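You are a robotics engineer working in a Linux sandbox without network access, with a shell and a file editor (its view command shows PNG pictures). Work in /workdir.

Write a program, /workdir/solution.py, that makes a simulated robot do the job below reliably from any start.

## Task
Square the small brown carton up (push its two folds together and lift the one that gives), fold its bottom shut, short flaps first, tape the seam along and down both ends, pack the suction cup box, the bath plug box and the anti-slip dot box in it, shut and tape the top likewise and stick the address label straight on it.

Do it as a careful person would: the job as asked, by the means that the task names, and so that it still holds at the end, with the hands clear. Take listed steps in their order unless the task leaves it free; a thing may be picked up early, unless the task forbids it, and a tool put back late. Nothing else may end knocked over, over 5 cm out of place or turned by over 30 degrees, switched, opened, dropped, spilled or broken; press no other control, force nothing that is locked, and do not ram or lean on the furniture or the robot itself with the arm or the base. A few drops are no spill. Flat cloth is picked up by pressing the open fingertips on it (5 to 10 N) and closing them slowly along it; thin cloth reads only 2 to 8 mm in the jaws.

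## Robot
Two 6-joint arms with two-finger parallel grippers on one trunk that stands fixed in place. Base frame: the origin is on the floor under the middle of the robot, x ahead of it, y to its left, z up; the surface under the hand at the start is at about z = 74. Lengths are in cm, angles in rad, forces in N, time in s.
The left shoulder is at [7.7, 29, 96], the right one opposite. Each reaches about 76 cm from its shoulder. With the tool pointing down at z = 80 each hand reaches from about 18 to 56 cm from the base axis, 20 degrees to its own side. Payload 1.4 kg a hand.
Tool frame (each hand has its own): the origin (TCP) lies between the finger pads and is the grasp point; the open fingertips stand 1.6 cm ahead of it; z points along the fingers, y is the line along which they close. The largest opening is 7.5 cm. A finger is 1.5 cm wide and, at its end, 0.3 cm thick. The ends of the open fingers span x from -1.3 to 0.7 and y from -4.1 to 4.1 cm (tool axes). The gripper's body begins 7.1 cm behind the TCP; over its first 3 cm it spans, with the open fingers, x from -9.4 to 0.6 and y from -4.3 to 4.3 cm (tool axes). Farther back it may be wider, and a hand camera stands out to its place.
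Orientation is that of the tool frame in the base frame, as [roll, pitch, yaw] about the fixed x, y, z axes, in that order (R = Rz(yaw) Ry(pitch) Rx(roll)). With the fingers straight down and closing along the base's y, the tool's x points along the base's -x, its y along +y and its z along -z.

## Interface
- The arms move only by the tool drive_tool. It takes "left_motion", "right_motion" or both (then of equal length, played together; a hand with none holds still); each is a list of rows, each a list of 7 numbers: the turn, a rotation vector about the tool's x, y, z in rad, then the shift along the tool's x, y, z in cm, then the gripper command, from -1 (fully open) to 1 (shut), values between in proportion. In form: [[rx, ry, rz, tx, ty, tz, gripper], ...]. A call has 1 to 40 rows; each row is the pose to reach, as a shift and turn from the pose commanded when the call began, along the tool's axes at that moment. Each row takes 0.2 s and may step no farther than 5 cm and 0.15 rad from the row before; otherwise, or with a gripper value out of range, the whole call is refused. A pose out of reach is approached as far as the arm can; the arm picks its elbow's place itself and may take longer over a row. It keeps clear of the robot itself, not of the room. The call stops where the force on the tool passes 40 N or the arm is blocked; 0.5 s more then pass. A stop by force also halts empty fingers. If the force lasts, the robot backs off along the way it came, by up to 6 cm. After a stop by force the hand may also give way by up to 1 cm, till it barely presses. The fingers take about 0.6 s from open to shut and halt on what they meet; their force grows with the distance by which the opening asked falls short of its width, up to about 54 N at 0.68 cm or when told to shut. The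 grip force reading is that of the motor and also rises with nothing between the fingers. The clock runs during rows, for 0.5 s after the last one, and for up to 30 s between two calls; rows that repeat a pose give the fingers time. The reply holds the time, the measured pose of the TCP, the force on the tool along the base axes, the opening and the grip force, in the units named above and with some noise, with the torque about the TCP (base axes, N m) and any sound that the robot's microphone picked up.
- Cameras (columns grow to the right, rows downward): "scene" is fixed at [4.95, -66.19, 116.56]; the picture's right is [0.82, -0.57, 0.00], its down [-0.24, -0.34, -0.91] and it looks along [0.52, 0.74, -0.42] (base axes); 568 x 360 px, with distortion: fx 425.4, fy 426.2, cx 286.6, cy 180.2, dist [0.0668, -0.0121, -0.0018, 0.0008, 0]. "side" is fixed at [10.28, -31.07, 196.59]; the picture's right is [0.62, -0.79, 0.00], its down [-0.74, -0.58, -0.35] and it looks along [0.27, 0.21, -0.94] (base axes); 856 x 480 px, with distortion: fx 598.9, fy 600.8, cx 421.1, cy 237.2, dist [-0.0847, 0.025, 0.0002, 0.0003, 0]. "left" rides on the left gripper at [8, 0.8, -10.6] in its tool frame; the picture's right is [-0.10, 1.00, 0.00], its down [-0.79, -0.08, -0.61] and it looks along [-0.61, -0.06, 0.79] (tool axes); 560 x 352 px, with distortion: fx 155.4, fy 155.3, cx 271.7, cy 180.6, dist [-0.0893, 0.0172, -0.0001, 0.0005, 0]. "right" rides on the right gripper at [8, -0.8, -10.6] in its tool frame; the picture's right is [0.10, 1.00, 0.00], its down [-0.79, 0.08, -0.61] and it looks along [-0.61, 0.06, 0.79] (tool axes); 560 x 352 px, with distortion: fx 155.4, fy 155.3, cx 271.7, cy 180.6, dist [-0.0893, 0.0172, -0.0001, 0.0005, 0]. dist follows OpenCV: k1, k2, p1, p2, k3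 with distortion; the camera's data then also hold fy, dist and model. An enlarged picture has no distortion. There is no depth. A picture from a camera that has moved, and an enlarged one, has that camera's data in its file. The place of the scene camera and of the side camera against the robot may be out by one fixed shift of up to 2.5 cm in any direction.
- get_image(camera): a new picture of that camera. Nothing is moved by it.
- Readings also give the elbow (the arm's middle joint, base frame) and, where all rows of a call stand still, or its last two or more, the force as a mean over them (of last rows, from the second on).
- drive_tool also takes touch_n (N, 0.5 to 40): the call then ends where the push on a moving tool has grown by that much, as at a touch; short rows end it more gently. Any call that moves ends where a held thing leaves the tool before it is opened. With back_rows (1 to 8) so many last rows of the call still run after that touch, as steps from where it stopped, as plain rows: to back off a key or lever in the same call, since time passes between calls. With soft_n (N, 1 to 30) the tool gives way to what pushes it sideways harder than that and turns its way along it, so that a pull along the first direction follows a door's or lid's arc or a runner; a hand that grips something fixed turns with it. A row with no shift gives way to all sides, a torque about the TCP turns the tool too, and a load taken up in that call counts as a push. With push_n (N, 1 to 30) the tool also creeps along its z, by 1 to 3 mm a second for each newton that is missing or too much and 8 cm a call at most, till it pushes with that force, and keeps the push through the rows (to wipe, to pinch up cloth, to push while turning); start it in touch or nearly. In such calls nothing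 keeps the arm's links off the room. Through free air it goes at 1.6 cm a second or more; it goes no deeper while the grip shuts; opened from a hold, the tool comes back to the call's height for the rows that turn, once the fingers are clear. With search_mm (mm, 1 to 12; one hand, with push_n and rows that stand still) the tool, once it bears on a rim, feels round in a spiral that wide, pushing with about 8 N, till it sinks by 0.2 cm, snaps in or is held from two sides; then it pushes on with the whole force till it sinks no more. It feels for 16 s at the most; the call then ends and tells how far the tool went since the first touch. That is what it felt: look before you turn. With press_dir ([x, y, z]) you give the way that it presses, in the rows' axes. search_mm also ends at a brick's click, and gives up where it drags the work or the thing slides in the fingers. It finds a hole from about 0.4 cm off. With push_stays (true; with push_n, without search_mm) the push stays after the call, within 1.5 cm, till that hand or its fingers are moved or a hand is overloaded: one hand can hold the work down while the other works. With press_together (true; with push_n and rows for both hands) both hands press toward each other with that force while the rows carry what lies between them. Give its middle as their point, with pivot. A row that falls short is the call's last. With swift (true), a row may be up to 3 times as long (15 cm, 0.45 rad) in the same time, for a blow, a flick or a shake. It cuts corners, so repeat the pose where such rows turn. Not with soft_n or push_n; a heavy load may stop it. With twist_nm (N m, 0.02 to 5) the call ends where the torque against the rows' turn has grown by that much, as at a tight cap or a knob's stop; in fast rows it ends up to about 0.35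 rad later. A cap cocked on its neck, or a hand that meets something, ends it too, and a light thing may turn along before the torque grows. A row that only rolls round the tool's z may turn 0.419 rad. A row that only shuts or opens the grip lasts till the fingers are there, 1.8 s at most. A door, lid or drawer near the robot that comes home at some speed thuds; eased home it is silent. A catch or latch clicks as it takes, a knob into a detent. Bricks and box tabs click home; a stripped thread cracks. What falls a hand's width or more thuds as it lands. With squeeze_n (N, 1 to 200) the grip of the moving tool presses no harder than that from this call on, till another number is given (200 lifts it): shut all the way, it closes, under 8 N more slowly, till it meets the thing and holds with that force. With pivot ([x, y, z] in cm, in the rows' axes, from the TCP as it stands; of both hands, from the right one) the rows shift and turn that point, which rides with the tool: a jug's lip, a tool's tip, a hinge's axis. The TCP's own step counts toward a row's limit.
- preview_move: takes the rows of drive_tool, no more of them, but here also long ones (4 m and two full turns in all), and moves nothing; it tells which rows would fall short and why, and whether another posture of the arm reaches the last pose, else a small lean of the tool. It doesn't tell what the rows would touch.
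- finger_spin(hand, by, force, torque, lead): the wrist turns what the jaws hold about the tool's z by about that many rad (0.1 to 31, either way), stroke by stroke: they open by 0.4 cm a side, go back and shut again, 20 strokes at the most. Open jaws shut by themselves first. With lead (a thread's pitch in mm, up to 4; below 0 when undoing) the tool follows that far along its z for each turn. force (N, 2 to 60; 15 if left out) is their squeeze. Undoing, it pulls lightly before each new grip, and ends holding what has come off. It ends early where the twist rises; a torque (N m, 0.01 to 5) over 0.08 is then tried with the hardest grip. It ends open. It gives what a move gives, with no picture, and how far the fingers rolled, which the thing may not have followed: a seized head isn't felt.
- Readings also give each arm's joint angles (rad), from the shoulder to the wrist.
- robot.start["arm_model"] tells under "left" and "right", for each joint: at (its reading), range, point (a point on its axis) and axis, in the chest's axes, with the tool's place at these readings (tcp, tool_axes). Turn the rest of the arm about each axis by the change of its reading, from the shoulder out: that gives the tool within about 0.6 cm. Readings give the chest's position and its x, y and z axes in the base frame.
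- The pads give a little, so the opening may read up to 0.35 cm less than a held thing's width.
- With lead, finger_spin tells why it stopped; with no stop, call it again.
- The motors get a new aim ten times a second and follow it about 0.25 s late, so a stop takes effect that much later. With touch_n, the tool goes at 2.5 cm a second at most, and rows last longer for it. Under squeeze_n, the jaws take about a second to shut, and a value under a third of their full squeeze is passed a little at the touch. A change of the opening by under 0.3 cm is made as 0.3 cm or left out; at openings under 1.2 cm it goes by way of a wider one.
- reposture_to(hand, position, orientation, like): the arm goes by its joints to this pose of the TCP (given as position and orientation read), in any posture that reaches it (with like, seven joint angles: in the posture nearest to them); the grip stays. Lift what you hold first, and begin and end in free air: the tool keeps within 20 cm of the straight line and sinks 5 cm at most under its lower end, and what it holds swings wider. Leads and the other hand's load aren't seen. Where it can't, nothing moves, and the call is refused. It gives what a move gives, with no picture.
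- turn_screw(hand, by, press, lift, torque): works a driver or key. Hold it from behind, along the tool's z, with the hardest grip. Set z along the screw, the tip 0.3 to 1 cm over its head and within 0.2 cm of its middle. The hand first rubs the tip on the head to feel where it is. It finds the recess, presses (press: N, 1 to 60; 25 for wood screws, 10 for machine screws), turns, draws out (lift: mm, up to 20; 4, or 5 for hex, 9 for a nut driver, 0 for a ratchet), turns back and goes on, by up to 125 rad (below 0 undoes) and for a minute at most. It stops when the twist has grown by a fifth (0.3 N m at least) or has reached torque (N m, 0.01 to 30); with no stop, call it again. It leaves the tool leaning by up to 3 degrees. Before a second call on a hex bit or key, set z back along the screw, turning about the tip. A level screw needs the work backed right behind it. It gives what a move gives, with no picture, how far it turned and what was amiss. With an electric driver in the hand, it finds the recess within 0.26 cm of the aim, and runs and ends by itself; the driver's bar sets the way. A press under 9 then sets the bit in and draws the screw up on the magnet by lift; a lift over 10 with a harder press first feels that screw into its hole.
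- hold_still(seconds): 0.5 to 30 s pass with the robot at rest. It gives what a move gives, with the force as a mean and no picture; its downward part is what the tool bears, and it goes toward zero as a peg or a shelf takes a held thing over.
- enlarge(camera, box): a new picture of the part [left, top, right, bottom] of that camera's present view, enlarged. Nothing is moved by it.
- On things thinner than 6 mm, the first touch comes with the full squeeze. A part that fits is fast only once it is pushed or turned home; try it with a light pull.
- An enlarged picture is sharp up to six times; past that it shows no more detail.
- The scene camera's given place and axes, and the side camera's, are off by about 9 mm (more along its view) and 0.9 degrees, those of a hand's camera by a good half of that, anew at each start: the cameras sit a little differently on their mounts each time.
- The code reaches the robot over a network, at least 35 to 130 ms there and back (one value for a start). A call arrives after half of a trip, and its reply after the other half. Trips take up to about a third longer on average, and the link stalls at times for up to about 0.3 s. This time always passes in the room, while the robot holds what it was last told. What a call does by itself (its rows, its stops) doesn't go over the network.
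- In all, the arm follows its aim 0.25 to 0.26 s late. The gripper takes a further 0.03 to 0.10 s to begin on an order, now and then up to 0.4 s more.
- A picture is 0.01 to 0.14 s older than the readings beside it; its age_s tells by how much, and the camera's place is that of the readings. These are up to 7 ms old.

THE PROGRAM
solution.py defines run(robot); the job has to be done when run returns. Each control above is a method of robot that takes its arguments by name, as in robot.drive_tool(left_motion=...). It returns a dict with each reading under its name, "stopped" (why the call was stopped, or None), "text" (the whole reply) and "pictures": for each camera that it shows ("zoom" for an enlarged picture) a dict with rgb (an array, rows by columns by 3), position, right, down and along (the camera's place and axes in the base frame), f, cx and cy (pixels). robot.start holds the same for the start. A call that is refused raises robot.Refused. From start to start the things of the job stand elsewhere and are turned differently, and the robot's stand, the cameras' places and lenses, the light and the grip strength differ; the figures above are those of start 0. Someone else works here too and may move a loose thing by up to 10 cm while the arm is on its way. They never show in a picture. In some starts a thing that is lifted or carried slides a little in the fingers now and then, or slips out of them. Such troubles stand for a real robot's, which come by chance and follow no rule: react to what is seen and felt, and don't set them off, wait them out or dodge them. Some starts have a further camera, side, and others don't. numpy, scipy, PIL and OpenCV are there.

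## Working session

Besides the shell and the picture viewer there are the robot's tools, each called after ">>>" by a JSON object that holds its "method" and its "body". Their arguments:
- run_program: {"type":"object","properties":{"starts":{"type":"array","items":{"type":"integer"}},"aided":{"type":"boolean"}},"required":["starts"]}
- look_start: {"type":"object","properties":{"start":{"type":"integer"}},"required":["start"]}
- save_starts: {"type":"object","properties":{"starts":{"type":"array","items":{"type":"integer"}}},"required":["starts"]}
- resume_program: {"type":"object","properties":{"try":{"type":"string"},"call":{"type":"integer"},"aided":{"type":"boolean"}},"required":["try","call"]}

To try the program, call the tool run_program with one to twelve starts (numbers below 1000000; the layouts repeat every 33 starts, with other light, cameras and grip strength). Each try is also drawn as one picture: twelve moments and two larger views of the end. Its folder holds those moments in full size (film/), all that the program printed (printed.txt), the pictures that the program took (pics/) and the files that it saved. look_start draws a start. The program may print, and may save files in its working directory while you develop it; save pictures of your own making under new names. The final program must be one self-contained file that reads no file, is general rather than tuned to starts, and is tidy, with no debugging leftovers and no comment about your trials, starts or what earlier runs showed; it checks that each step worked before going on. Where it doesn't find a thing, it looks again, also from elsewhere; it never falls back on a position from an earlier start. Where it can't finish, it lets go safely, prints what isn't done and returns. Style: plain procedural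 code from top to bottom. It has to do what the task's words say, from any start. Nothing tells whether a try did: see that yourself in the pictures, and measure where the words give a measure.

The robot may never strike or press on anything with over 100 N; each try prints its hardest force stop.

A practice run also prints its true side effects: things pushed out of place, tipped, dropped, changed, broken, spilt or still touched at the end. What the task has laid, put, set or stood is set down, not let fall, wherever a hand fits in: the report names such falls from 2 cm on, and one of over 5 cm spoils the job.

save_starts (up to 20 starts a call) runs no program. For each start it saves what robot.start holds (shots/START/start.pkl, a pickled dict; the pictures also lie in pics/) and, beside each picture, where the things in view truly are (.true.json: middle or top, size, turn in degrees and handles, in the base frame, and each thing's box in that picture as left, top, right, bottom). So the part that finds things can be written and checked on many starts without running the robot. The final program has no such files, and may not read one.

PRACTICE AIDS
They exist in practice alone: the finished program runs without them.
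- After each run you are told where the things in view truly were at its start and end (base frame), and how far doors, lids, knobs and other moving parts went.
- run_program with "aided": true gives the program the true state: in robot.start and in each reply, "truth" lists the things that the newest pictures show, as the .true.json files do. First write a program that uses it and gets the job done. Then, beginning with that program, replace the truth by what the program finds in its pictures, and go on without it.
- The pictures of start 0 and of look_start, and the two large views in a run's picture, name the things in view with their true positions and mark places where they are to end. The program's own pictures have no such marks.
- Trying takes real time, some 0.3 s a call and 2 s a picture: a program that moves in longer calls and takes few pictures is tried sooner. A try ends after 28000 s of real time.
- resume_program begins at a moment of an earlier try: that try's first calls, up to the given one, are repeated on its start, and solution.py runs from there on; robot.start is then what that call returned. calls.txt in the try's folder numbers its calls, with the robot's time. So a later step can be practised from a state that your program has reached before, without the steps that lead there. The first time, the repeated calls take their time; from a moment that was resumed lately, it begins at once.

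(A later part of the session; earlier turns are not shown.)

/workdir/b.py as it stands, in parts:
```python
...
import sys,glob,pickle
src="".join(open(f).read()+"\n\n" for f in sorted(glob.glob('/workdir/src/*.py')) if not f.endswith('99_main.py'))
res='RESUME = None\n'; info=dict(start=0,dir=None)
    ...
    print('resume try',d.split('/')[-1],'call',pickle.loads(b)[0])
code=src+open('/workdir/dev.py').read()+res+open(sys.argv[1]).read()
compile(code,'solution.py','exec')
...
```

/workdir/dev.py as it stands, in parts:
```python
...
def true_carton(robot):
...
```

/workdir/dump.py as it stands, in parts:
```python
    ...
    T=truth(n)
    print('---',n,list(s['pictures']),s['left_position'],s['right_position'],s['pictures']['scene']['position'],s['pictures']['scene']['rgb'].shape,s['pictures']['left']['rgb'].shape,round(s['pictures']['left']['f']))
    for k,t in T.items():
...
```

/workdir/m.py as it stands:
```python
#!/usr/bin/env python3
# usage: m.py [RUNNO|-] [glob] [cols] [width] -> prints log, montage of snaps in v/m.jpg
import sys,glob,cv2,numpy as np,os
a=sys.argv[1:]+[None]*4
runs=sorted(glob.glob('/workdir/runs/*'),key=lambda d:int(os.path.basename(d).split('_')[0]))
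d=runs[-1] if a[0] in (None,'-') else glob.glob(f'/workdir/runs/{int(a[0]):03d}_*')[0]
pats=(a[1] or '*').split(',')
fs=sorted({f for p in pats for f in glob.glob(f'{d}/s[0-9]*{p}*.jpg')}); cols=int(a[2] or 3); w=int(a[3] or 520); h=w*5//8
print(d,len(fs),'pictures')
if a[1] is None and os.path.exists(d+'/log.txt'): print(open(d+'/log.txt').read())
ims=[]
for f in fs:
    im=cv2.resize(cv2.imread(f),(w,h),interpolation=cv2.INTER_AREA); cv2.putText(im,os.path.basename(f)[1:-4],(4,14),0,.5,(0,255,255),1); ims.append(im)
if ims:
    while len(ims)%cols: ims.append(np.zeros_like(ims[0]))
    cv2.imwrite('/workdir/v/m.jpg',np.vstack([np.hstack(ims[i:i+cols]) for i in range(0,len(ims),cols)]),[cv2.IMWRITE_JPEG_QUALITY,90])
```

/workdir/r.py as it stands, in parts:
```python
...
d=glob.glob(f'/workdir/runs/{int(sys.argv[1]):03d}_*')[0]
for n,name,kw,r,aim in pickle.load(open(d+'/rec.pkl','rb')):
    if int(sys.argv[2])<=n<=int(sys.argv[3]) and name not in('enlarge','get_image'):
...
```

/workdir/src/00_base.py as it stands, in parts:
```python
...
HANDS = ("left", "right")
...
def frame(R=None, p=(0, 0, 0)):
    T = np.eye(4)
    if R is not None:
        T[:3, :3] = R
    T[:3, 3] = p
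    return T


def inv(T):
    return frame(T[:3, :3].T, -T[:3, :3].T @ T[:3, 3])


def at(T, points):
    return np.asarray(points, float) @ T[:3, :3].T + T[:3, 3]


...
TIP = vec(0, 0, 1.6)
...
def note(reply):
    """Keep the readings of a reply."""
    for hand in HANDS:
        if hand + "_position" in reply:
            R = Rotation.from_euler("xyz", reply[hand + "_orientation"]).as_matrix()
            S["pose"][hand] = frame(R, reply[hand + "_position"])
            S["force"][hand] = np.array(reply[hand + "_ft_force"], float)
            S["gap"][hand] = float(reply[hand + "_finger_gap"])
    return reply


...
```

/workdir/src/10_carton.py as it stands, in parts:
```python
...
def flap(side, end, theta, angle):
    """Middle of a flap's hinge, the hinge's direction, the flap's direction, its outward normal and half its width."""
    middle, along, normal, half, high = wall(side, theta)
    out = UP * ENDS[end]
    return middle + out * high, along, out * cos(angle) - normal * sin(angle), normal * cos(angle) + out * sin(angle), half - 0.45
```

>>> {"method": "resume_program", "body": {"try": "031_start0", "call": 34, "aided": true}}

```text
start 0: the program ran to its end; ended at 134 s after 29 calls; force stops 0; side effects: none; picture: runs/032_start0/film.png
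truly, at the start (base frame, cm): suction cup box middle [30.2, 14.2, 75.8], turned -61.0 degrees; small brown carton inside top [39.8, -7.0, 81.8], turned -87.0 degrees; bath plug box middle [47.3, 17.1, 75.5], turned 116.0 degrees; anti-slip dot box middle [32.8, 26.1, 75.3], turned 164.0 degrees; address label middle [60.8, 14.3, 81.5], turned -78.0 degrees; small brown carton left bottom flap middle [35.6, -3.7, 74.8], turned to 0.0 degrees (shut 90.0, open 0.0); small brown carton front bottom flap middle [35.4, -7.3, 74.2], turned to 0.0 degrees (shut 90.0, open 0.0); small brown carton back bottom flap middle [36.1, -22.2, 75.1], turned to 0.0 degrees (shut 90.0, open 0.0); small brown carton left wall middle [44.1, -3.3, 74.8], turned to 2.0 degrees (shut 90.0, open 0.0); small brown carton right bottom flap middle [36.6, -25.7, 74.4], turned to -0.0 degrees (shut 90.0, open 0.0); small brown carton back wall middle [44.9, -21.8, 75.1], turned to 178.0 degrees (shut 90.0, open 0.0); small brown carton right wall middle [45.1, -25.3, 74.4], turned to 2.0 degrees (shut 90.0, open 0.0); small brown carton left top flap middle [52.6, -2.9, 74.8], turned to 0.0 degrees (shut 90.0, open 0.0); small brown carton front top flap middle [53.1, -6.4, 74.2], turned to 0.0 degrees (shut 90.0, open 0.0); small brown carton back top flap middle [53.8, -21.4, 75.1], turned to 0.0 degrees (shut 90.0, open 0.0); label feeder middle [64.1, 15.0, 77.7], turned -78.0 degrees
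truly, at the end (base frame, cm): small brown carton middle [35.8, -17.5, 86.6], turned -57.0 degrees; suction cup box middle [30.2, 14.2, 75.8], turned -61.0 degrees; small brown carton inside top [42.2, -13.3, 91.1], turned -57.0 degrees; bath plug box middle [47.3, 17.1, 75.5], turned 116.0 degrees; anti-slip dot box middle [32.8, 26.1, 75.3], turned 164.0 degrees; address label middle [60.8, 14.3, 81.5], turned -78.0 degrees; small brown carton front bottom flap middle [35.9, -17.5, 95.5], turned to 1.4 degrees (shut 90.0, open 0.0); small brown carton back bottom flap middle [46.8, -11.1, 94.4], turned to 44.5 degrees (shut 90.0, open 0.0); small brown carton left bottom flap middle [38.2, -7.5, 91.0], turned to 94.4 degrees (shut 90.0, open 0.0); small brown carton right bottom flap middle [46.6, -19.7, 91.0], turned to 94.4 degrees (shut 90.0, open 0.0); small brown carton back wall middle [49.0, -9.6, 86.6], turned to 92.6 degrees (shut 90.0, open 0.0); small brown carton left wall middle [36.3, -4.2, 86.6], turned to 87.4 degrees (shut 90.0, open 0.0); small brown carton right wall middle [48.5, -22.9, 86.6], turned to 87.4 degrees (shut 90.0, open 0.0); small brown carton front top flap middle [35.8, -17.6, 77.8], turned to -0.5 degrees (shut 90.0, open 0.0); small brown carton back top flap middle [48.9, -9.7, 77.8], turned to 1.1 degrees (shut 90.0, open 0.0); small brown carton left top flap middle [36.3, -4.2, 78.2], turned to -0.0 degrees (shut 90.0, open 0.0)
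truly, parts that move: small brown carton left bottom flap turns from 90 (shut) to 0 (open) degrees: 0 at the start, 0 to 169.9 on the way, 94.4 at the end; small brown carton front bottom flap turns from 90 (shut) to 0 (open) degrees: 0 at the start, -5.5 to 13.1 on the way, 1.4 at the end; small brown carton back bottom flap turns from 90 (shut) to 0 (open) degrees: 0 at the start, -9 to 82.9 on the way, 44.5 at the end; small brown carton left wall turns from 90 (shut) to 0 (open) degrees: 2 at the start, 2 to 87.5 on the way, 87.4 at the end; small brown carton right bottom flap turns from 90 (shut) to 0 (open) degrees: -0 at the start, -0 to 170.6 on the way, 94.4 at the end; small brown carton back wall turns from 90 (shut) to 0 (open) degrees: 178 at the start, 92.5 to 178 on the way, 92.6 at the end; small brown carton right wall turns from 90 (shut) to 0 (open) degrees: 2 at the start, 2 to 87.5 on the way, 87.4 at the end; small brown carton left top flap turns from 90 (shut) to 0 (open) degrees: 0 at the start, 0 to 0 on the way, -0 at the end
```

```bash
cd /workdir && ./m.py | cut -c1-150
```

```text
/workdir/runs/032_start0 5 pictures
      wall 81 | bot LRFB   0  -0   1   1 | top  -0   0   ?   0 | c [ 38.6 -15.4  86.6] y [-0.55  0.83 -0.  ] z [ 0.  0. -1.]
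! short 1.06 {'left': (-3.5, -1, 12, 0, 0), 'right': (-3.5, -1, 12, 20, 5)}
      fold 15 0.21 6.43
      fold 30 0.20 6.83
      wall 79 | bot LRFB  28  25  -3  -2 | top  -0   0   0   ? | c [ 38.9 -15.3  86.6] y [-0.59  0.81  0.  ] z [-0.  0. -1.]
      fold 45 -0.01 6.81
      fold 60 0.45 7.71
      wall 83 | bot LRFB  54  50  -6  -5 | top  -0   0   0   ? | c [ 38.7 -14.8  86.7] y [-0.59  0.81  0.  ] z [ 0.  0. -1.]
      fold 75 -0.35 7.00
      fold 90 -0.67 5.66
      wall 88 | bot LRFB  87  96  -2  -2 | top  -0   0   1   ? | c [ 38.3 -14.3  86.6] y [-0.59  0.81  0.  ] z [-0. -0. -1.]
      fold 110 -0.54 4.59
      fold 130 -0.64 3.30
   #46 drive_tool stopped in row 4 (right hand): the held thing left the tool; the commanded pose is now the measured one
#46 t106 pinched L p[29.4 -6.8 87.7] e[0. 0. 0.] a0.0 F[0 1 0] g1.3 R p[ 41.  -26.4  88.4] e[0. 0. 0.] a0.0 F[1 0 2] g1.1
      wall 83 | bot LRFB 170 171  -2  -2 | top  -0   0   1   ? | c [ 38.8 -15.3  86.6] y [-0.54  0.84 -0.  ] z [-0. -0. -1.]
      wall 87 | bot LRFB 101 102  -1  -1 | top  -0   0   1   ? | c [ 39.  -15.6  86.6] y [-0.55  0.84 -0.  ] z [-0. -0. -1.]
== checkpoint short call 50
! long 1.35 [(array([-0.  , -0.71, -0.71]), array([-0.87, -0.35,  0.35])), (array([ 0.35,  0.61, -0.71]), array([ 0.57, -0.74, -0.35]))]
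      fold 12 0.55 10.10
      fold 24 -0.77 8.56
      fold 36 -1.22 6.12
      fold 48 -0.88 4.37
      fold 60 -0.73 2.92
      wall 87 | bot LRFB  95  95   3  74 | top  -0   ?  -1   3 | c [ 40.9 -14.   86.6] y [-0.58  0.82  0.  ] z [-0.  0. -1.]
      fold 75 -0.76 2.00
      fold 90 -0.37 2.00
      wall 87 | bot LRFB  95  95   2  80 | top  -0   ?  -2   3 | c [ 41.7 -13.9  86.6] y [-0.55  0.83  0.  ] z [ 0.  0. -1.]
      fold 100 -0.50 2.00
#60 t131 shut L p[ 42.4 -13.   93.1] e[ 0.9 -0.3  2.2] a3.6 F[1 0 4] g0.0 R p[ 34.6 -18.5  90.9] e[-0.6 -0.4 -0.2] a1.7 F[-1  0  1] g0.0
      wall 87 | bot LRFB  95  94   1  83 | top   ?   0  -2   3 | c [ 42.1 -13.8  86.6] y [-0.55  0.84 -0.  ] z [-0. -0. -1.]
      wall 87 | bot LRFB  94  94   1  44 | top  -0   ?  -0   1 | c [ 42.4 -13.6  86.6] y [-0.55  0.84  0.  ] z [-0.  0. -1.]
== checkpoint long call 63
real time 42 s, calls 63, sim 133 s
```

View /workdir/v/m.jpg

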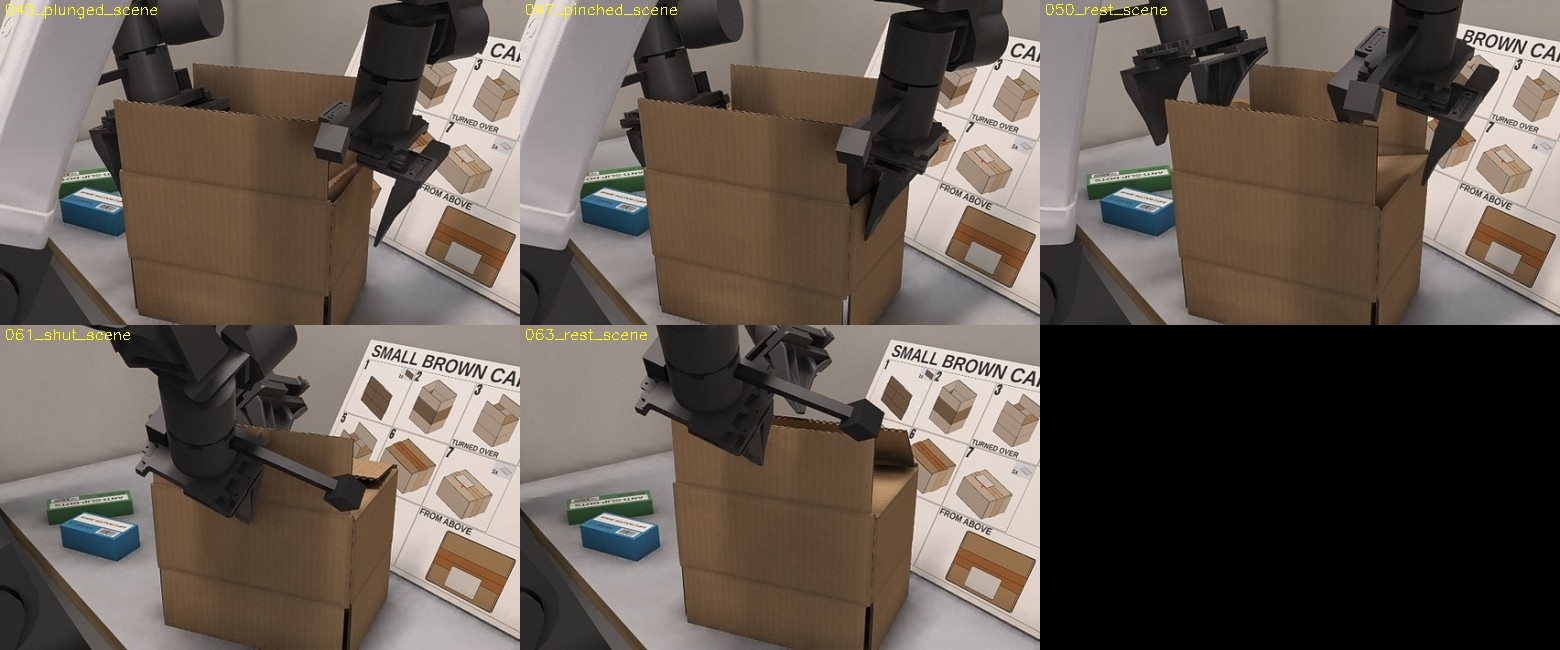

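```bash
cd /workdir && cat > a.py <<'E'
# analysis helper: from a import *; for n,r,C,th,fl,P,aim in calls(32,53,60)
import glob,pickle
for _f in sorted(glob.glob('/workdir/src/*.py')): exec(open(_f).read())
exec(open('/workdir/dev.py').read())
class _R: pass
def calls(run,a,b):
    d=glob.glob(f'/workdir/runs/{run:03d}_*')[0]
    for n,name,kw,r,aim in pickle.load(open(d+'/rec.pkl','rb')):
        if a<=n<=b and 'truth' in r and 'left_position' in r:
            o=_R(); o.truth={t["name"].replace("small brown carton ", ""): t for t in r["truth"]}
            P={h:frame(Rotation.from_euler('xyz',r[h+'_orientation']).as_matrix(),r[h+'_position']) for h in HANDS}
            yield (n,r,*true_carton(o),P,aim)
E
python3 - <<'E'
from a import *
for n,r,C,th,fl,P,aim in calls(32,52,60):
    o=[]
    for h,s in (('left','back'),('right','front')):
        hinge,ax,out,nr,_=flap(s,'bottom',th,fl[s,'bottom']); p=at(inv(C),at(P[h],TIP))-hinge
        o+=[h,'a%.0f r%.1f off%.1f al%.1f'%(fl[s,'bottom'],p@out,p@nr,p@ax),'F',(C[:3,:3].T@r[h+'_ft_force']).round(0)]
    print(n,*o,C[:3,3])
E
```

```text
52 left a-1 r5.7 off2.3 al0.0 F [2. 2. 1.] right a-1 r6.0 off2.1 al-0.4 F [-2.  0. -0.] [ 39.   -15.58  86.64]
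53 left a12 r4.7 off1.2 al-0.1 F [-6. -2. -1.] right a8 r5.0 off0.2 al0.1 F [ 5. -1. -1.] [ 38.83 -15.69  86.69]
54 left a48 r5.4 off0.3 al0.1 F [-9. -3. -2.] right a13 r4.4 off0.1 al0.2 F [ 6.  1. -3.] [ 39.22 -15.3   86.64]
55 left a66 r6.9 off-0.2 al0.1 F [-5. -1. -3.] right a6 r3.4 off0.1 al0.1 F [ 4.  0. -1.] [ 40.17 -14.36  86.63]
56 left a69 r6.9 off-0.2 al0.1 F [-5. -1. -3.] right a5 r2.2 off0.1 al0.2 F [ 5.  1. -2.] [ 40.44 -14.2   86.64]
57 left a74 r7.0 off-0.3 al0.0 F [-5. -3. -3.] right a3 r1.2 off0.1 al0.3 F [ 6. -1. -5.] [ 40.95 -14.05  86.64]
58 left a78 r7.2 off-0.4 al-0.1 F [-3. -2. -3.] right a2 r-0.2 off0.1 al0.3 F [ 3. -1. -1.] [ 41.5  -13.91  86.64]
59 left a80 r7.2 off-0.4 al-0.2 F [-1.  0. -3.] right a2 r-1.0 off0.1 al0.3 F [ 2. -0. -2.] [ 41.74 -13.89  86.64]
60 left a83 r7.6 off-0.7 al-0.2 F [-1. -0. -4.] right a1 r-2.0 off0.2 al0.3 F [ 1.  1. -1.] [ 42.09 -13.76  86.64]
```

```bash
cd /workdir && ls && wc -l src/*.py dev.py exp/*.py && cat src/00_base.py
```

```text
a.py
b.py
dev.py
dry.py
dump.py
exp
fitk.py
k1.py
k2.py
k3.py
k4.py
k5.py
m.py
pics
r.py
runs
shots
solution.py
src
start0
top.py
v
  254 src/00_base.py
   33 src/10_carton.py
  179 src/20_clear.py
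  128 src/40_fold.py
   79 src/50_turn.py
  146 dev.py
   40 exp/_fold.py
   17 exp/_gun.py
   26 exp/e1.py
   28 exp/e2.py
   18 exp/e3.py
   14 exp/e4.py
   20 exp/e5.py
   21 exp/e6.py
   28 exp/e7.py
   23 exp/e8.py
   22 exp/e9.py
   20 exp/f1.py
   14 exp/f2.py
    7 exp/f3.py
   18 exp/g1.py
   45 exp/g2.py
   49 exp/g3.py
   42 exp/g4.py
   29 exp/s1.py
   34 exp/s2.py
   33 exp/s3.py
   21 exp/s4.py
   31 exp/s5.py
   32 exp/t1.py
   26 exp/t2.py
 1477 total
"""Erect, tape, pack, shut and label a small carton with two arms."""
import math

import cv2
import numpy as np
from scipy.optimize import least_squares
from scipy.spatial.transform import Rotation

HANDS = ("left", "right")
OPEN, SHUT = -1.0, 1.0
UP = np.array([0.0, 0.0, 1.0])
S = {}  # all that is known about the robot and the room in this run


class Failed(Exception):
    """A step could not be done."""


# ---------------------------------------------------------------- geometry

def vec(*values):
    return np.array(values, float)


def unit(v):
    v = np.asarray(v, float)
    return v / np.linalg.norm(v)


def cross(a, b):
    return np.array([a[1] * b[2] - a[2] * b[1], a[2] * b[0] - a[0] * b[2], a[0] * b[1] - a[1] * b[0]])


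def wrap(angle, period=360.0):
    return (angle + period / 2) % period - period / 2


def turn(axis, degrees):
    """Rotation matrix about an axis."""
    return cv2.Rodrigues(unit(axis) * math.radians(degrees))[0]


def rotvec(R):
    return Rotation.from_matrix(R).as_rotvec()


def frame(R=None, p=(0, 0, 0)):
    T = np.eye(4)
    if R is not None:
        T[:3, :3] = R
    T[:3, 3] = p
    return T


def inv(T):
    return frame(T[:3, :3].T, -T[:3, :3].T @ T[:3, 3])


def at(T, points):
    return np.asarray(points, float) @ T[:3, :3].T + T[:3, 3]


def shifted(T, by):
    return frame(T[:3, :3], T[:3, 3] + by)


def turned(T, point, axis, degrees):
    R = turn(axis, degrees)
    return frame(R @ T[:3, :3], point + R @ (T[:3, 3] - point))


def blend(A, B, t):
    R = A[:3, :3] @ cv2.Rodrigues(rotvec(A[:3, :3].T @ B[:3, :3]) * t)[0]
    return frame(R, A[:3, 3] + t * (B[:3, 3] - A[:3, 3]))


def apart(A, B):
    """Distance in cm and angle in rad between two poses."""
    c = (np.trace(A[:3, :3].T @ B[:3, :3]) - 1) / 2
    return np.linalg.norm(A[:3, 3] - B[:3, 3]), math.acos(min(1.0, max(-1.0, c)))


def tool(point, z, x, local=(0, 0, 0)):
    """Tool pose with the fingers along z, its x axis toward x and the tool's point `local` at `point`."""
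    z = unit(z)
    x = unit(np.asarray(x, float) - z * (z @ np.asarray(x, float)))
    R = np.column_stack([x, cross(z, x), z])
    return frame(R, np.asarray(point, float) - R @ np.asarray(local, float))


# ---------------------------------------------------------------- the arms

ARM_BASE = {"left": vec(6, 30, 96), "right": vec(6, -30, 96)}
UPPER_ARM, FOREARM, WRIST_LINK = 26.4, 25.23, 7.4
WRIST = vec(-4.4, 0, -16.63)
TIP = vec(0, 0, 1.6)
STIFFNESS = vec(76, 76, 80, 12.5, 10.3, 10)  # N m a rad
JOINT_LOW = vec(-2.55, -1.536, 0.035, -1.536, -1.536, -2.059)
JOINT_HIGH = vec(2.55, 2.059, 3.054, 1.536, 1.536, 2.059)


def joints(hand, T):
    """Joint angles (heading, shoulder, elbow, pitch, side tilt, roll) for a tool pose, or None."""
    w = T[:3, :3] @ WRIST + T[:3, 3] - ARM_BASE[hand]
    heading = math.atan2(w[1], w[0])
    out = vec(math.cos(heading), math.sin(heading), 0)
    side = vec(-out[1], out[0], 0)
    z = T[:3, 2]
    tilt = math.asin(min(1.0, max(-1.0, z @ side)))
    slope = math.atan2(z[2], z @ out)
    r = w @ out - 2.0 - WRIST_LINK * math.cos(slope)
    h = w[2] - WRIST_LINK * math.sin(slope)
    d = math.hypot(r, h)
    c = (d * d - UPPER_ARM ** 2 - FOREARM ** 2) / (2 * UPPER_ARM * FOREARM)
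    if abs(c) > 1:
        return None
    bend = math.acos(c)
    rise = math.atan2(h, r) + math.atan2(FOREARM * math.sin(bend), UPPER_ARM + FOREARM * math.cos(bend))
    shoulder = math.pi / 2 - rise
    elbow = 1.811 - shoulder - (rise - bend)
    pitch = wrap(math.pi / 2 - shoulder - elbow - slope, 2 * math.pi)
    x0 = out * math.sin(slope) - UP * math.cos(slope)
    roll = math.atan2(T[:3, 0] @ cross(z, x0), T[:3, 0] @ x0)
    return vec(heading, shoulder, elbow, pitch, tilt, roll)


def reached(hand, T):
    q = joints(hand, T)
    if q is None:
        raise Failed("a pose is out of the %s arm's reach" % hand)
    return q


def arm_chain(hand, q):
    """Tool pose and the points shoulder, elbow, pitch joint and wrist for joint angles."""
    out = vec(math.cos(q[0]), math.sin(q[0]), 0)
    side = vec(-out[1], out[0], 0)
    slopes = (math.pi / 2 - q[1], 1.811 - q[1] - q[2], math.pi / 2 - q[1] - q[2] - q[3])
    points = [ARM_BASE[hand] + 2.0 * out]
    for length, slope in zip((UPPER_ARM, FOREARM, WRIST_LINK), slopes):
        d = out * math.cos(slope) + UP * math.sin(slope)
        points.append(points[-1] + length * d)
    z = d * math.cos(q[4]) + side * math.sin(q[4])
    x0 = out * math.sin(slope) - UP * math.cos(slope)
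    return tool(points[-1], z, x0 * math.cos(q[5]) + cross(z, x0) * math.sin(q[5]), WRIST), points


def slack(hand, T):
    """How far, in rad, the arm stays from its limits at a tool pose; negative when out of reach."""
    q = joints(hand, T)
    if q is None:
        return -1.0
    return float(min((q - JOINT_LOW).min(), (JOINT_HIGH - q).min(), q[2] - 0.45))


def bearing(hand, T, force, point=TIP, torque=(0, 0, 0)):
    """The pose to command so that the soft arm stands at T while its `point` pushes with `force` (N)."""
    q = reached(hand, T)
    load = np.zeros(6)
    for i in range(6):
        U = arm_chain(hand, q + 1e-4 * np.eye(6)[i])[0]
        spin = U[:3, :3] @ T[:3, :3].T
        load[i] = (at(U, point) - at(T, point)) @ force / 1e-2 + vec(spin[2, 1], spin[0, 2], spin[1, 0]) @ torque / 1e-4
    return arm_chain(hand, np.clip(q + load / STIFFNESS, JOINT_LOW + 0.01, JOINT_HIGH - 0.01))[0]


def note(reply):
    """Keep the readings of a reply."""
    for hand in HANDS:
        if hand + "_position" in reply:
            R = Rotation.from_euler("xyz", reply[hand + "_orientation"]).as_matrix()
            S["pose"][hand] = frame(R, reply[hand + "_position"])
            S["force"][hand] = np.array(reply[hand + "_ft_force"], float)
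            S["gap"][hand] = float(reply[hand + "_finger_gap"])
    return reply


def gap_command(cm):
    return 1.0 - 2.0 * min(max(cm, 0.0), 7.5) / 7.5


def line(A, B, cm=2.5, rad=0.11, least=1):
    """Poses from A (left out) to B in even steps."""
    d, a = apart(A, B)
    n = max(least, math.ceil(d / cm - 1e-6), math.ceil(a / rad - 1e-6))
    return [blend(A, B, (i + 1) / n) for i in range(n)]


def through(start, poses, cm=2.5, rad=0.11):
    path = []
    for T in poses:
        path += line(path[-1] if path else start, T, cm, rad)
    return path


def drive(robot, paths, grips=None, **options):
    """Play lists of tool poses, one a row, given in the base frame for one hand or both."""
    count = max(len(p) for p in paths.values())
    S["grip"].update(grips or {})
    for first in range(0, count, 40):
        motions, ends = {}, {}
        for hand, path in paths.items():
            rows, back = [], inv(S["aim"][hand])
            for i in range(first, min(first + 40, count)):
                ends[hand] = path[min(i, len(path) - 1)]
                D = back @ ends[hand]
                rows.append([float(v) for v in (*rotvec(D[:3, :3]), *D[:3, 3], S["grip"][hand])])
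            motions[hand + "_motion"] = rows
        reply = note(robot.drive_tool(**motions, **options))
        S["aim"].update(ends)
        if reply["stopped"] or "out of reach" in reply["text"]:
            for hand in paths:
                S["aim"][hand] = S["pose"][hand].copy()
            break
    return reply


def move(robot, hand, *poses, cm=2.5, rad=0.11, grip=None, **options):
    path = through(S["aim"][hand], poses, cm, rad)
    return drive(robot, {hand: path}, None if grip is None else {hand: grip}, **options)


def move_both(robot, left, right, cm=2.5, rad=0.11, **options):
    """Take both hands through their lists of poses in step."""
    paths = {hand: [S["aim"][hand]] for hand in HANDS}
    for goals in zip(left, right):
        count = max(len(line(paths[hand][-1], T, cm, rad)) for hand, T in zip(HANDS, goals))
        for hand, T in zip(HANDS, goals):
            paths[hand] += line(paths[hand][-1], T, cm, rad, count)
    return drive(robot, {hand: path[1:] for hand, path in paths.items()}, **options)


def set_grip(robot, hand, value, rows=3, **options):
    return drive(robot, {hand: [S["aim"][hand]] * rows}, {hand: value}, **options)


def joint_path(hand, A, B, cm=4.0, rad=0.14):
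    """Poses from A to B along a straight line in joint space."""
    a, b = reached(hand, A), reached(hand, B)
    n = 1
    while True:
        path = [arm_chain(hand, a + (b - a) * (i + 1) / n)[0] for i in range(n)]
        steps = np.array([apart(P, Q) for P, Q in zip([A] + path, path)])
        worst = max(steps[:, 0].max() / cm, steps[:, 1].max() / rad)
        if worst <= 1:
            return path
        n = max(n + 1, int(n * worst))


def begin(robot):
    S.clear()
    S.update(pose={}, force={}, gap={}, load={}, room={}, grip={hand: OPEN for hand in HANDS})
    note(robot.start)
    S["aim"] = {hand: S["pose"][hand].copy() for hand in HANDS}
```

```bash
cd /workdir && cat src/10_carton.py src/20_clear.py
```

```text
# ---------------------------------------------------------------- the carton
# Its frame: origin in the middle of the tube, z toward the top flaps, y toward the left wall, x toward the front wall.

LONG, WIDE, HIGH, FLAP, CARD = 22.0, 15.0, 10.1, 7.6, 0.35
SIDES = ("front", "right", "back", "left")
ENDS = {"bottom": -1, "top": 1}


def sin(degrees):
    return math.sin(math.radians(degrees))


def cos(degrees):
    return math.cos(math.radians(degrees))


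def wall(side, theta):
    """Middle of a wall, its direction round the tube, its outward normal, half its length and half its height."""
    across = vec(-sin(theta), -cos(theta), 0)
    if side in ("front", "back"):
        sign = 1 if side == "front" else -1
        normal = vec(sign, 0, 0)
        return -sign * across * WIDE / 2 + normal * CARD / 2, vec(0, 1, 0), normal, LONG / 2, HIGH / 2
    sign = 1 if side == "left" else -1
    normal = sign * vec(-cos(theta), sin(theta), 0)
    return vec(0, sign * LONG / 2, 0) + normal * CARD / 2, across, normal, WIDE / 2, HIGH / 2 - CARD


def flap(side, end, theta, angle):
    """Middle of a flap's hinge, the hinge's direction, the flap's direction, its outward normal and half its width."""
    middle, along, normal, half, high = wall(side, theta)
    out = UP * ENDS[end]
    return middle + out * high, along, out * cos(angle) - normal * sin(angle), normal * cos(angle) + out * sin(angle), half - 0.45
# ---------------------------------------------------------------- keeping clear
# A hand and its arm are a set of balls (x, y, z, radius); the things of the room are blocks (pose, half sizes).

FINGER_BALLS = np.repeat([  # y is counted outward from the pad
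    (-0.4, 0.1, 1.35, 0.25), (0.35, 0.1, 1.35, 0.25), (0.2, 0.3, -1.0, 0.4), (-2.0, 0.25, -0.5, 0.4),
    (-3.7, 0.45, -2.6, 0.5), (-0.1, 0.7, -3.3, 0.7), (-5.5, 0.7, -4.0, 0.7), (-8.5, 0.9, -5.3, 0.9),
    (-0.5, 1.1, -5.4, 1.1), (-3.5, 1.1, -5.2, 1.1)], 2, axis=0)
FINGER_SIDES = np.tile((1, -1), len(FINGER_BALLS) // 2)
BODY_BALLS = np.array([(x, y, -8.3, 2.2) for x in (-1.2, -4.4, -7.6) for y in (-2.6, 0, 2.6)]
                      + [(-4.4, 0, z, 3.3) for z in (-12, -15.5, -19)]
                      + [(0.5, 0, -11.7, 1.0), (3, 0, -11.7, 1.0), (5.5, 0, -11.7, 1.0), (8.4, 0, -11.3, 2.9)])
LINK_BALLS = np.array([(0, 0, 1 - t, t, 3.8) for t in (0, 0.5, 1)]  # shares of shoulder, elbow, pitch joint and wrist
                      + [(0, 1 - t, t, 0, 4.0) for t in np.linspace(0, 0.85, 6)] + [(1 - t, t, 0, 0, 4.2) for t in (0.5, 0.75)])
TIPS, FINGERS = 8, len(FINGER_BALLS)  # so many of a hand's first balls are its fingertips and its fingers
ROBOT_BLOCKS = [(frame(None, (0, 0, 70)), vec(15, 42, 20)), (frame(None, (-4, 0, 110)), vec(12, 12, 40))]


def block(T, size):
    return T, np.asarray(size, float) / 2


def packed(blocks):
    return np.array([T[:3, :3] for T, _ in blocks]), np.array([T[:3, 3] for T, _ in blocks]), np.array([half for _, half in blocks])


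def room(*left_out):
    """All that a hand must keep clear of, but for the named things."""
    return packed(ROBOT_BLOCKS + [b for name, blocks in S["room"].items() if name not in left_out for b in blocks])


def balls_at(hand, q, gap, load=None):
    T, points = arm_chain(hand, q)
    own = np.vstack([FINGER_BALLS, BODY_BALLS] + ([] if load is None else [load]))
    own[:FINGERS, 1] = (own[:FINGERS, 1] + gap / 2) * FINGER_SIDES
    own[:, :3] = at(T, own[:, :3])
    return np.vstack([own, np.column_stack([LINK_BALLS[:, :4] @ np.array(points), LINK_BALLS[:, 4]])])


def balls(hand, T, gap=0.0, load=None):
    """Balls of a hand, its load and its arm in the base frame."""
    return balls_at(hand, reached(hand, T), gap, load)


def distances(B, blocks):
    """Distance of each ball from the nearest of the packed blocks."""
    R, p, half = blocks
    d = np.abs((B[None, :, :3] - p[:, None]) @ R) - half[:, None]
    return (np.linalg.norm(np.maximum(d, 0), axis=2) + np.minimum(d.max(axis=2), 0)).min(axis=0) - B[:, 3]


def between(A, B):
    """Least distance between two sets of balls."""
    return float((np.linalg.norm(A[:, None, :3] - B[None, :, :3], axis=2) - A[:, None, 3] - B[None, :, 3]).min())


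def carton_blocks(C, theta=90, flaps=None, without=None):
    """The carton's walls and flaps; flaps that are not named stand straight."""
    blocks = []
    for side in SIDES:
        middle, along, normal, half, high = wall(side, theta)
        blocks.append((C @ frame(np.column_stack([along, normal, cross(along, normal)]), middle), vec(half + CARD, CARD / 2, high)))
        for end in ENDS:
            hinge, along, out, normal, half = flap(side, end, theta, (flaps or {}).get((side, end), 0))
            if (side, end) != without:
                blocks.append((C @ frame(np.column_stack([along, out, cross(along, out)]), hinge + out * FLAP / 2), vec(half, FLAP / 2, CARD / 2)))
    return blocks


def margin(hand, T, far, near=None, gap=0.0, touching=TIPS, load=None):
    """Room to spare at a pose in cm, where 0.1 rad to a joint's limit counts as 1 cm. The first balls may touch `near`."""
    spare = 10 * slack(hand, T)
    if spare < 0:
        return spare - 2
    B = balls(hand, T, gap, load)
    spare = min(spare, distances(B, far).min())
    return spare if near is None else min(spare, distances(B[touching:], near).min())


def leanings(most, rolls=range(0, 360, 30)):
    """Orientations of a tool that points down, leaning by up to `most` degrees."""
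    found = []
    for lean in range(0, most + 1, 15):
        for way in range(0, 360, 30 if lean else 360):
            tilt = turn((cos(way), sin(way), 0), lean)
            found += [tilt @ tool((0, 0, 0), -UP, (cos(roll), sin(roll), 0))[:3, :3] for roll in rolls]
    return found


def tip_at(point, R, local=TIP):
    return frame(R, point - R @ local)


def other(hand):
    return HANDS[1 - HANDS.index(hand)]


def standing(hand):
    """Balls of a hand where it is now."""
    return balls(hand, S["pose"][hand], S["gap"][hand], S["load"].get(hand))


def spare_room(B, blocks, partner):
    """Distance of each ball from the blocks and from the other arm's balls."""
    apart_from = (np.linalg.norm(B[:, None, :3] - partner[None, :, :3], axis=2) - partner[:, 3]).min(axis=1) - B[:, 3] - 1
    return np.minimum(distances(B, blocks), apart_from)


def free_way(hand, a, b, ends, gap, blocks, wanted=2.5):
    """Whether the straight way between two sets of joint angles keeps clear; less is asked near the tight `ends`."""
    load, partner = S["load"].get(hand), standing(other(hand))
    marks = [(B, spare_room(B, blocks, partner)) for B in (balls_at(hand, q, gap, load) for q in ends)]
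    count = int(np.abs((b - a) * vec(50, 50, 40, 25, 20, 12)).sum() / 2.0) + 1
    for i in sorted(range(1, count + 1), key=lambda i: -(i & -i)):
        B = balls_at(hand, a + (b - a) * i / count, gap, load)
        need = np.min([had - 0.3 + 0.12 * np.linalg.norm(B[:, :3] - M[:, :3], axis=1) for M, had in marks], axis=0)
        if (spare_room(B, blocks, partner) < np.minimum(need, wanted)).any():
            return False
    return True


def within_limits(q, spare=0.02):
    return np.clip(q, JOINT_LOW + spare, JOINT_HIGH - spare)


def route(hand, start, goal, gap, blocks):
    """Joint angles on a free way from one pose to another: straight if it can be, else from two random trees."""
    ends = [within_limits(reached(hand, T)) for T in (start, goal)]
    if free_way(hand, *ends, ends, gap, blocks):
        return ends
    dice = np.random.default_rng(0)
    trees = [[(q, None)] for q in ends]
    low, high = within_limits(vec(-1.6, -0.6, 0.6, -9, -1.3, -9), 0.08), within_limits(vec(1.6, 1.5, 2.7, 9, 1.3, 9), 0.08)
    for step in range(2500):
        tree, facing = trees[step % 2], trees[1 - step % 2]
        aim = dice.uniform(low, high) if step % 3 == 0 else np.clip(tree[dice.integers(len(tree))][0] + dice.normal(0, 0.3, 6), low, high)
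        node = min(tree, key=lambda n: np.abs(n[0] - aim).sum())
        q = node[0] + (aim - node[0]) * min(1.0, dice.uniform(0.1, 0.5) / (np.abs(aim - node[0]).max() + 1e-9))
        if not free_way(hand, node[0], q, ends, gap, blocks):
            continue
        tree.append((q, node))
        meeting = min(facing, key=lambda n: np.abs(n[0] - q).sum())
        if free_way(hand, q, meeting[0], ends, gap, blocks):
            halves = [[], []]
            for half, node in zip(halves, (tree[-1], meeting)):
                while node:
                    half.append(node[0])
                    node = node[1]
            way = halves[step % 2][::-1] + halves[1 - step % 2]
            kept = [0]
            while kept[-1] < len(way) - 1:
                i = kept[-1]
                kept.append(next(j for j in range(len(way) - 1, i, -1) if j == i + 1 or free_way(hand, way[i], way[j], ends, gap, blocks)))
            return [way[i] for i in kept]
    raise Failed("the %s hand finds no free way" % hand)


def withdraw(robot, hand, wanted=3.0):
    """Take a hand a short way off from what it is near, with its fingers as they are."""
    blocks, partner, gap = room(), standing(other(hand)), S["gap"][hand]
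    start = within_limits(reached(hand, S["pose"][hand]))
    dice = np.random.default_rng(0)
    steps = dice.normal(0, 1, (1500, 6)) * np.linspace(0, 0.3, 1500)[:, None] * vec(0.5, 0.7, 1, 1, 0.6, 0.3)
    for step in sorted(steps, key=lambda d: np.abs(d * vec(3, 2, 1.5, 1, 1.5, 1)).sum()):
        q = within_limits(start + step, 0.05)
        if spare_room(balls_at(hand, q, gap, S["load"].get(hand)), blocks, partner).min() >= wanted and free_way(hand, start, q, [start], gap, blocks):
            return drive(robot, {hand: joint_path(hand, S["aim"][hand], arm_chain(hand, q)[0], 2.0, 0.1)})
    raise Failed("the %s hand finds no way out" % hand)


def travel(robot, hand, goal, grip=None, left_out=(), cm=4.0, rad=0.14):
    """Take a hand to a pose through free air."""
    gap = S["gap"][hand] if grip is None else max(S["gap"][hand], (1 - grip) * 3.75)
    way = route(hand, S["aim"][hand], goal, gap, room(*left_out))
    poses = [S["aim"][hand]] + [arm_chain(hand, q)[0] for q in way[1:]]
    path = [T for A, B in zip(poses, poses[1:]) for T in joint_path(hand, A, B, cm, rad)]
    reply = drive(robot, {hand: path}, None if grip is None else {hand: grip})
    if apart(S["pose"][hand], poses[-1])[0] > 3.5:
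        raise Failed("the %s hand was stopped on its way" % hand)
    return reply
```

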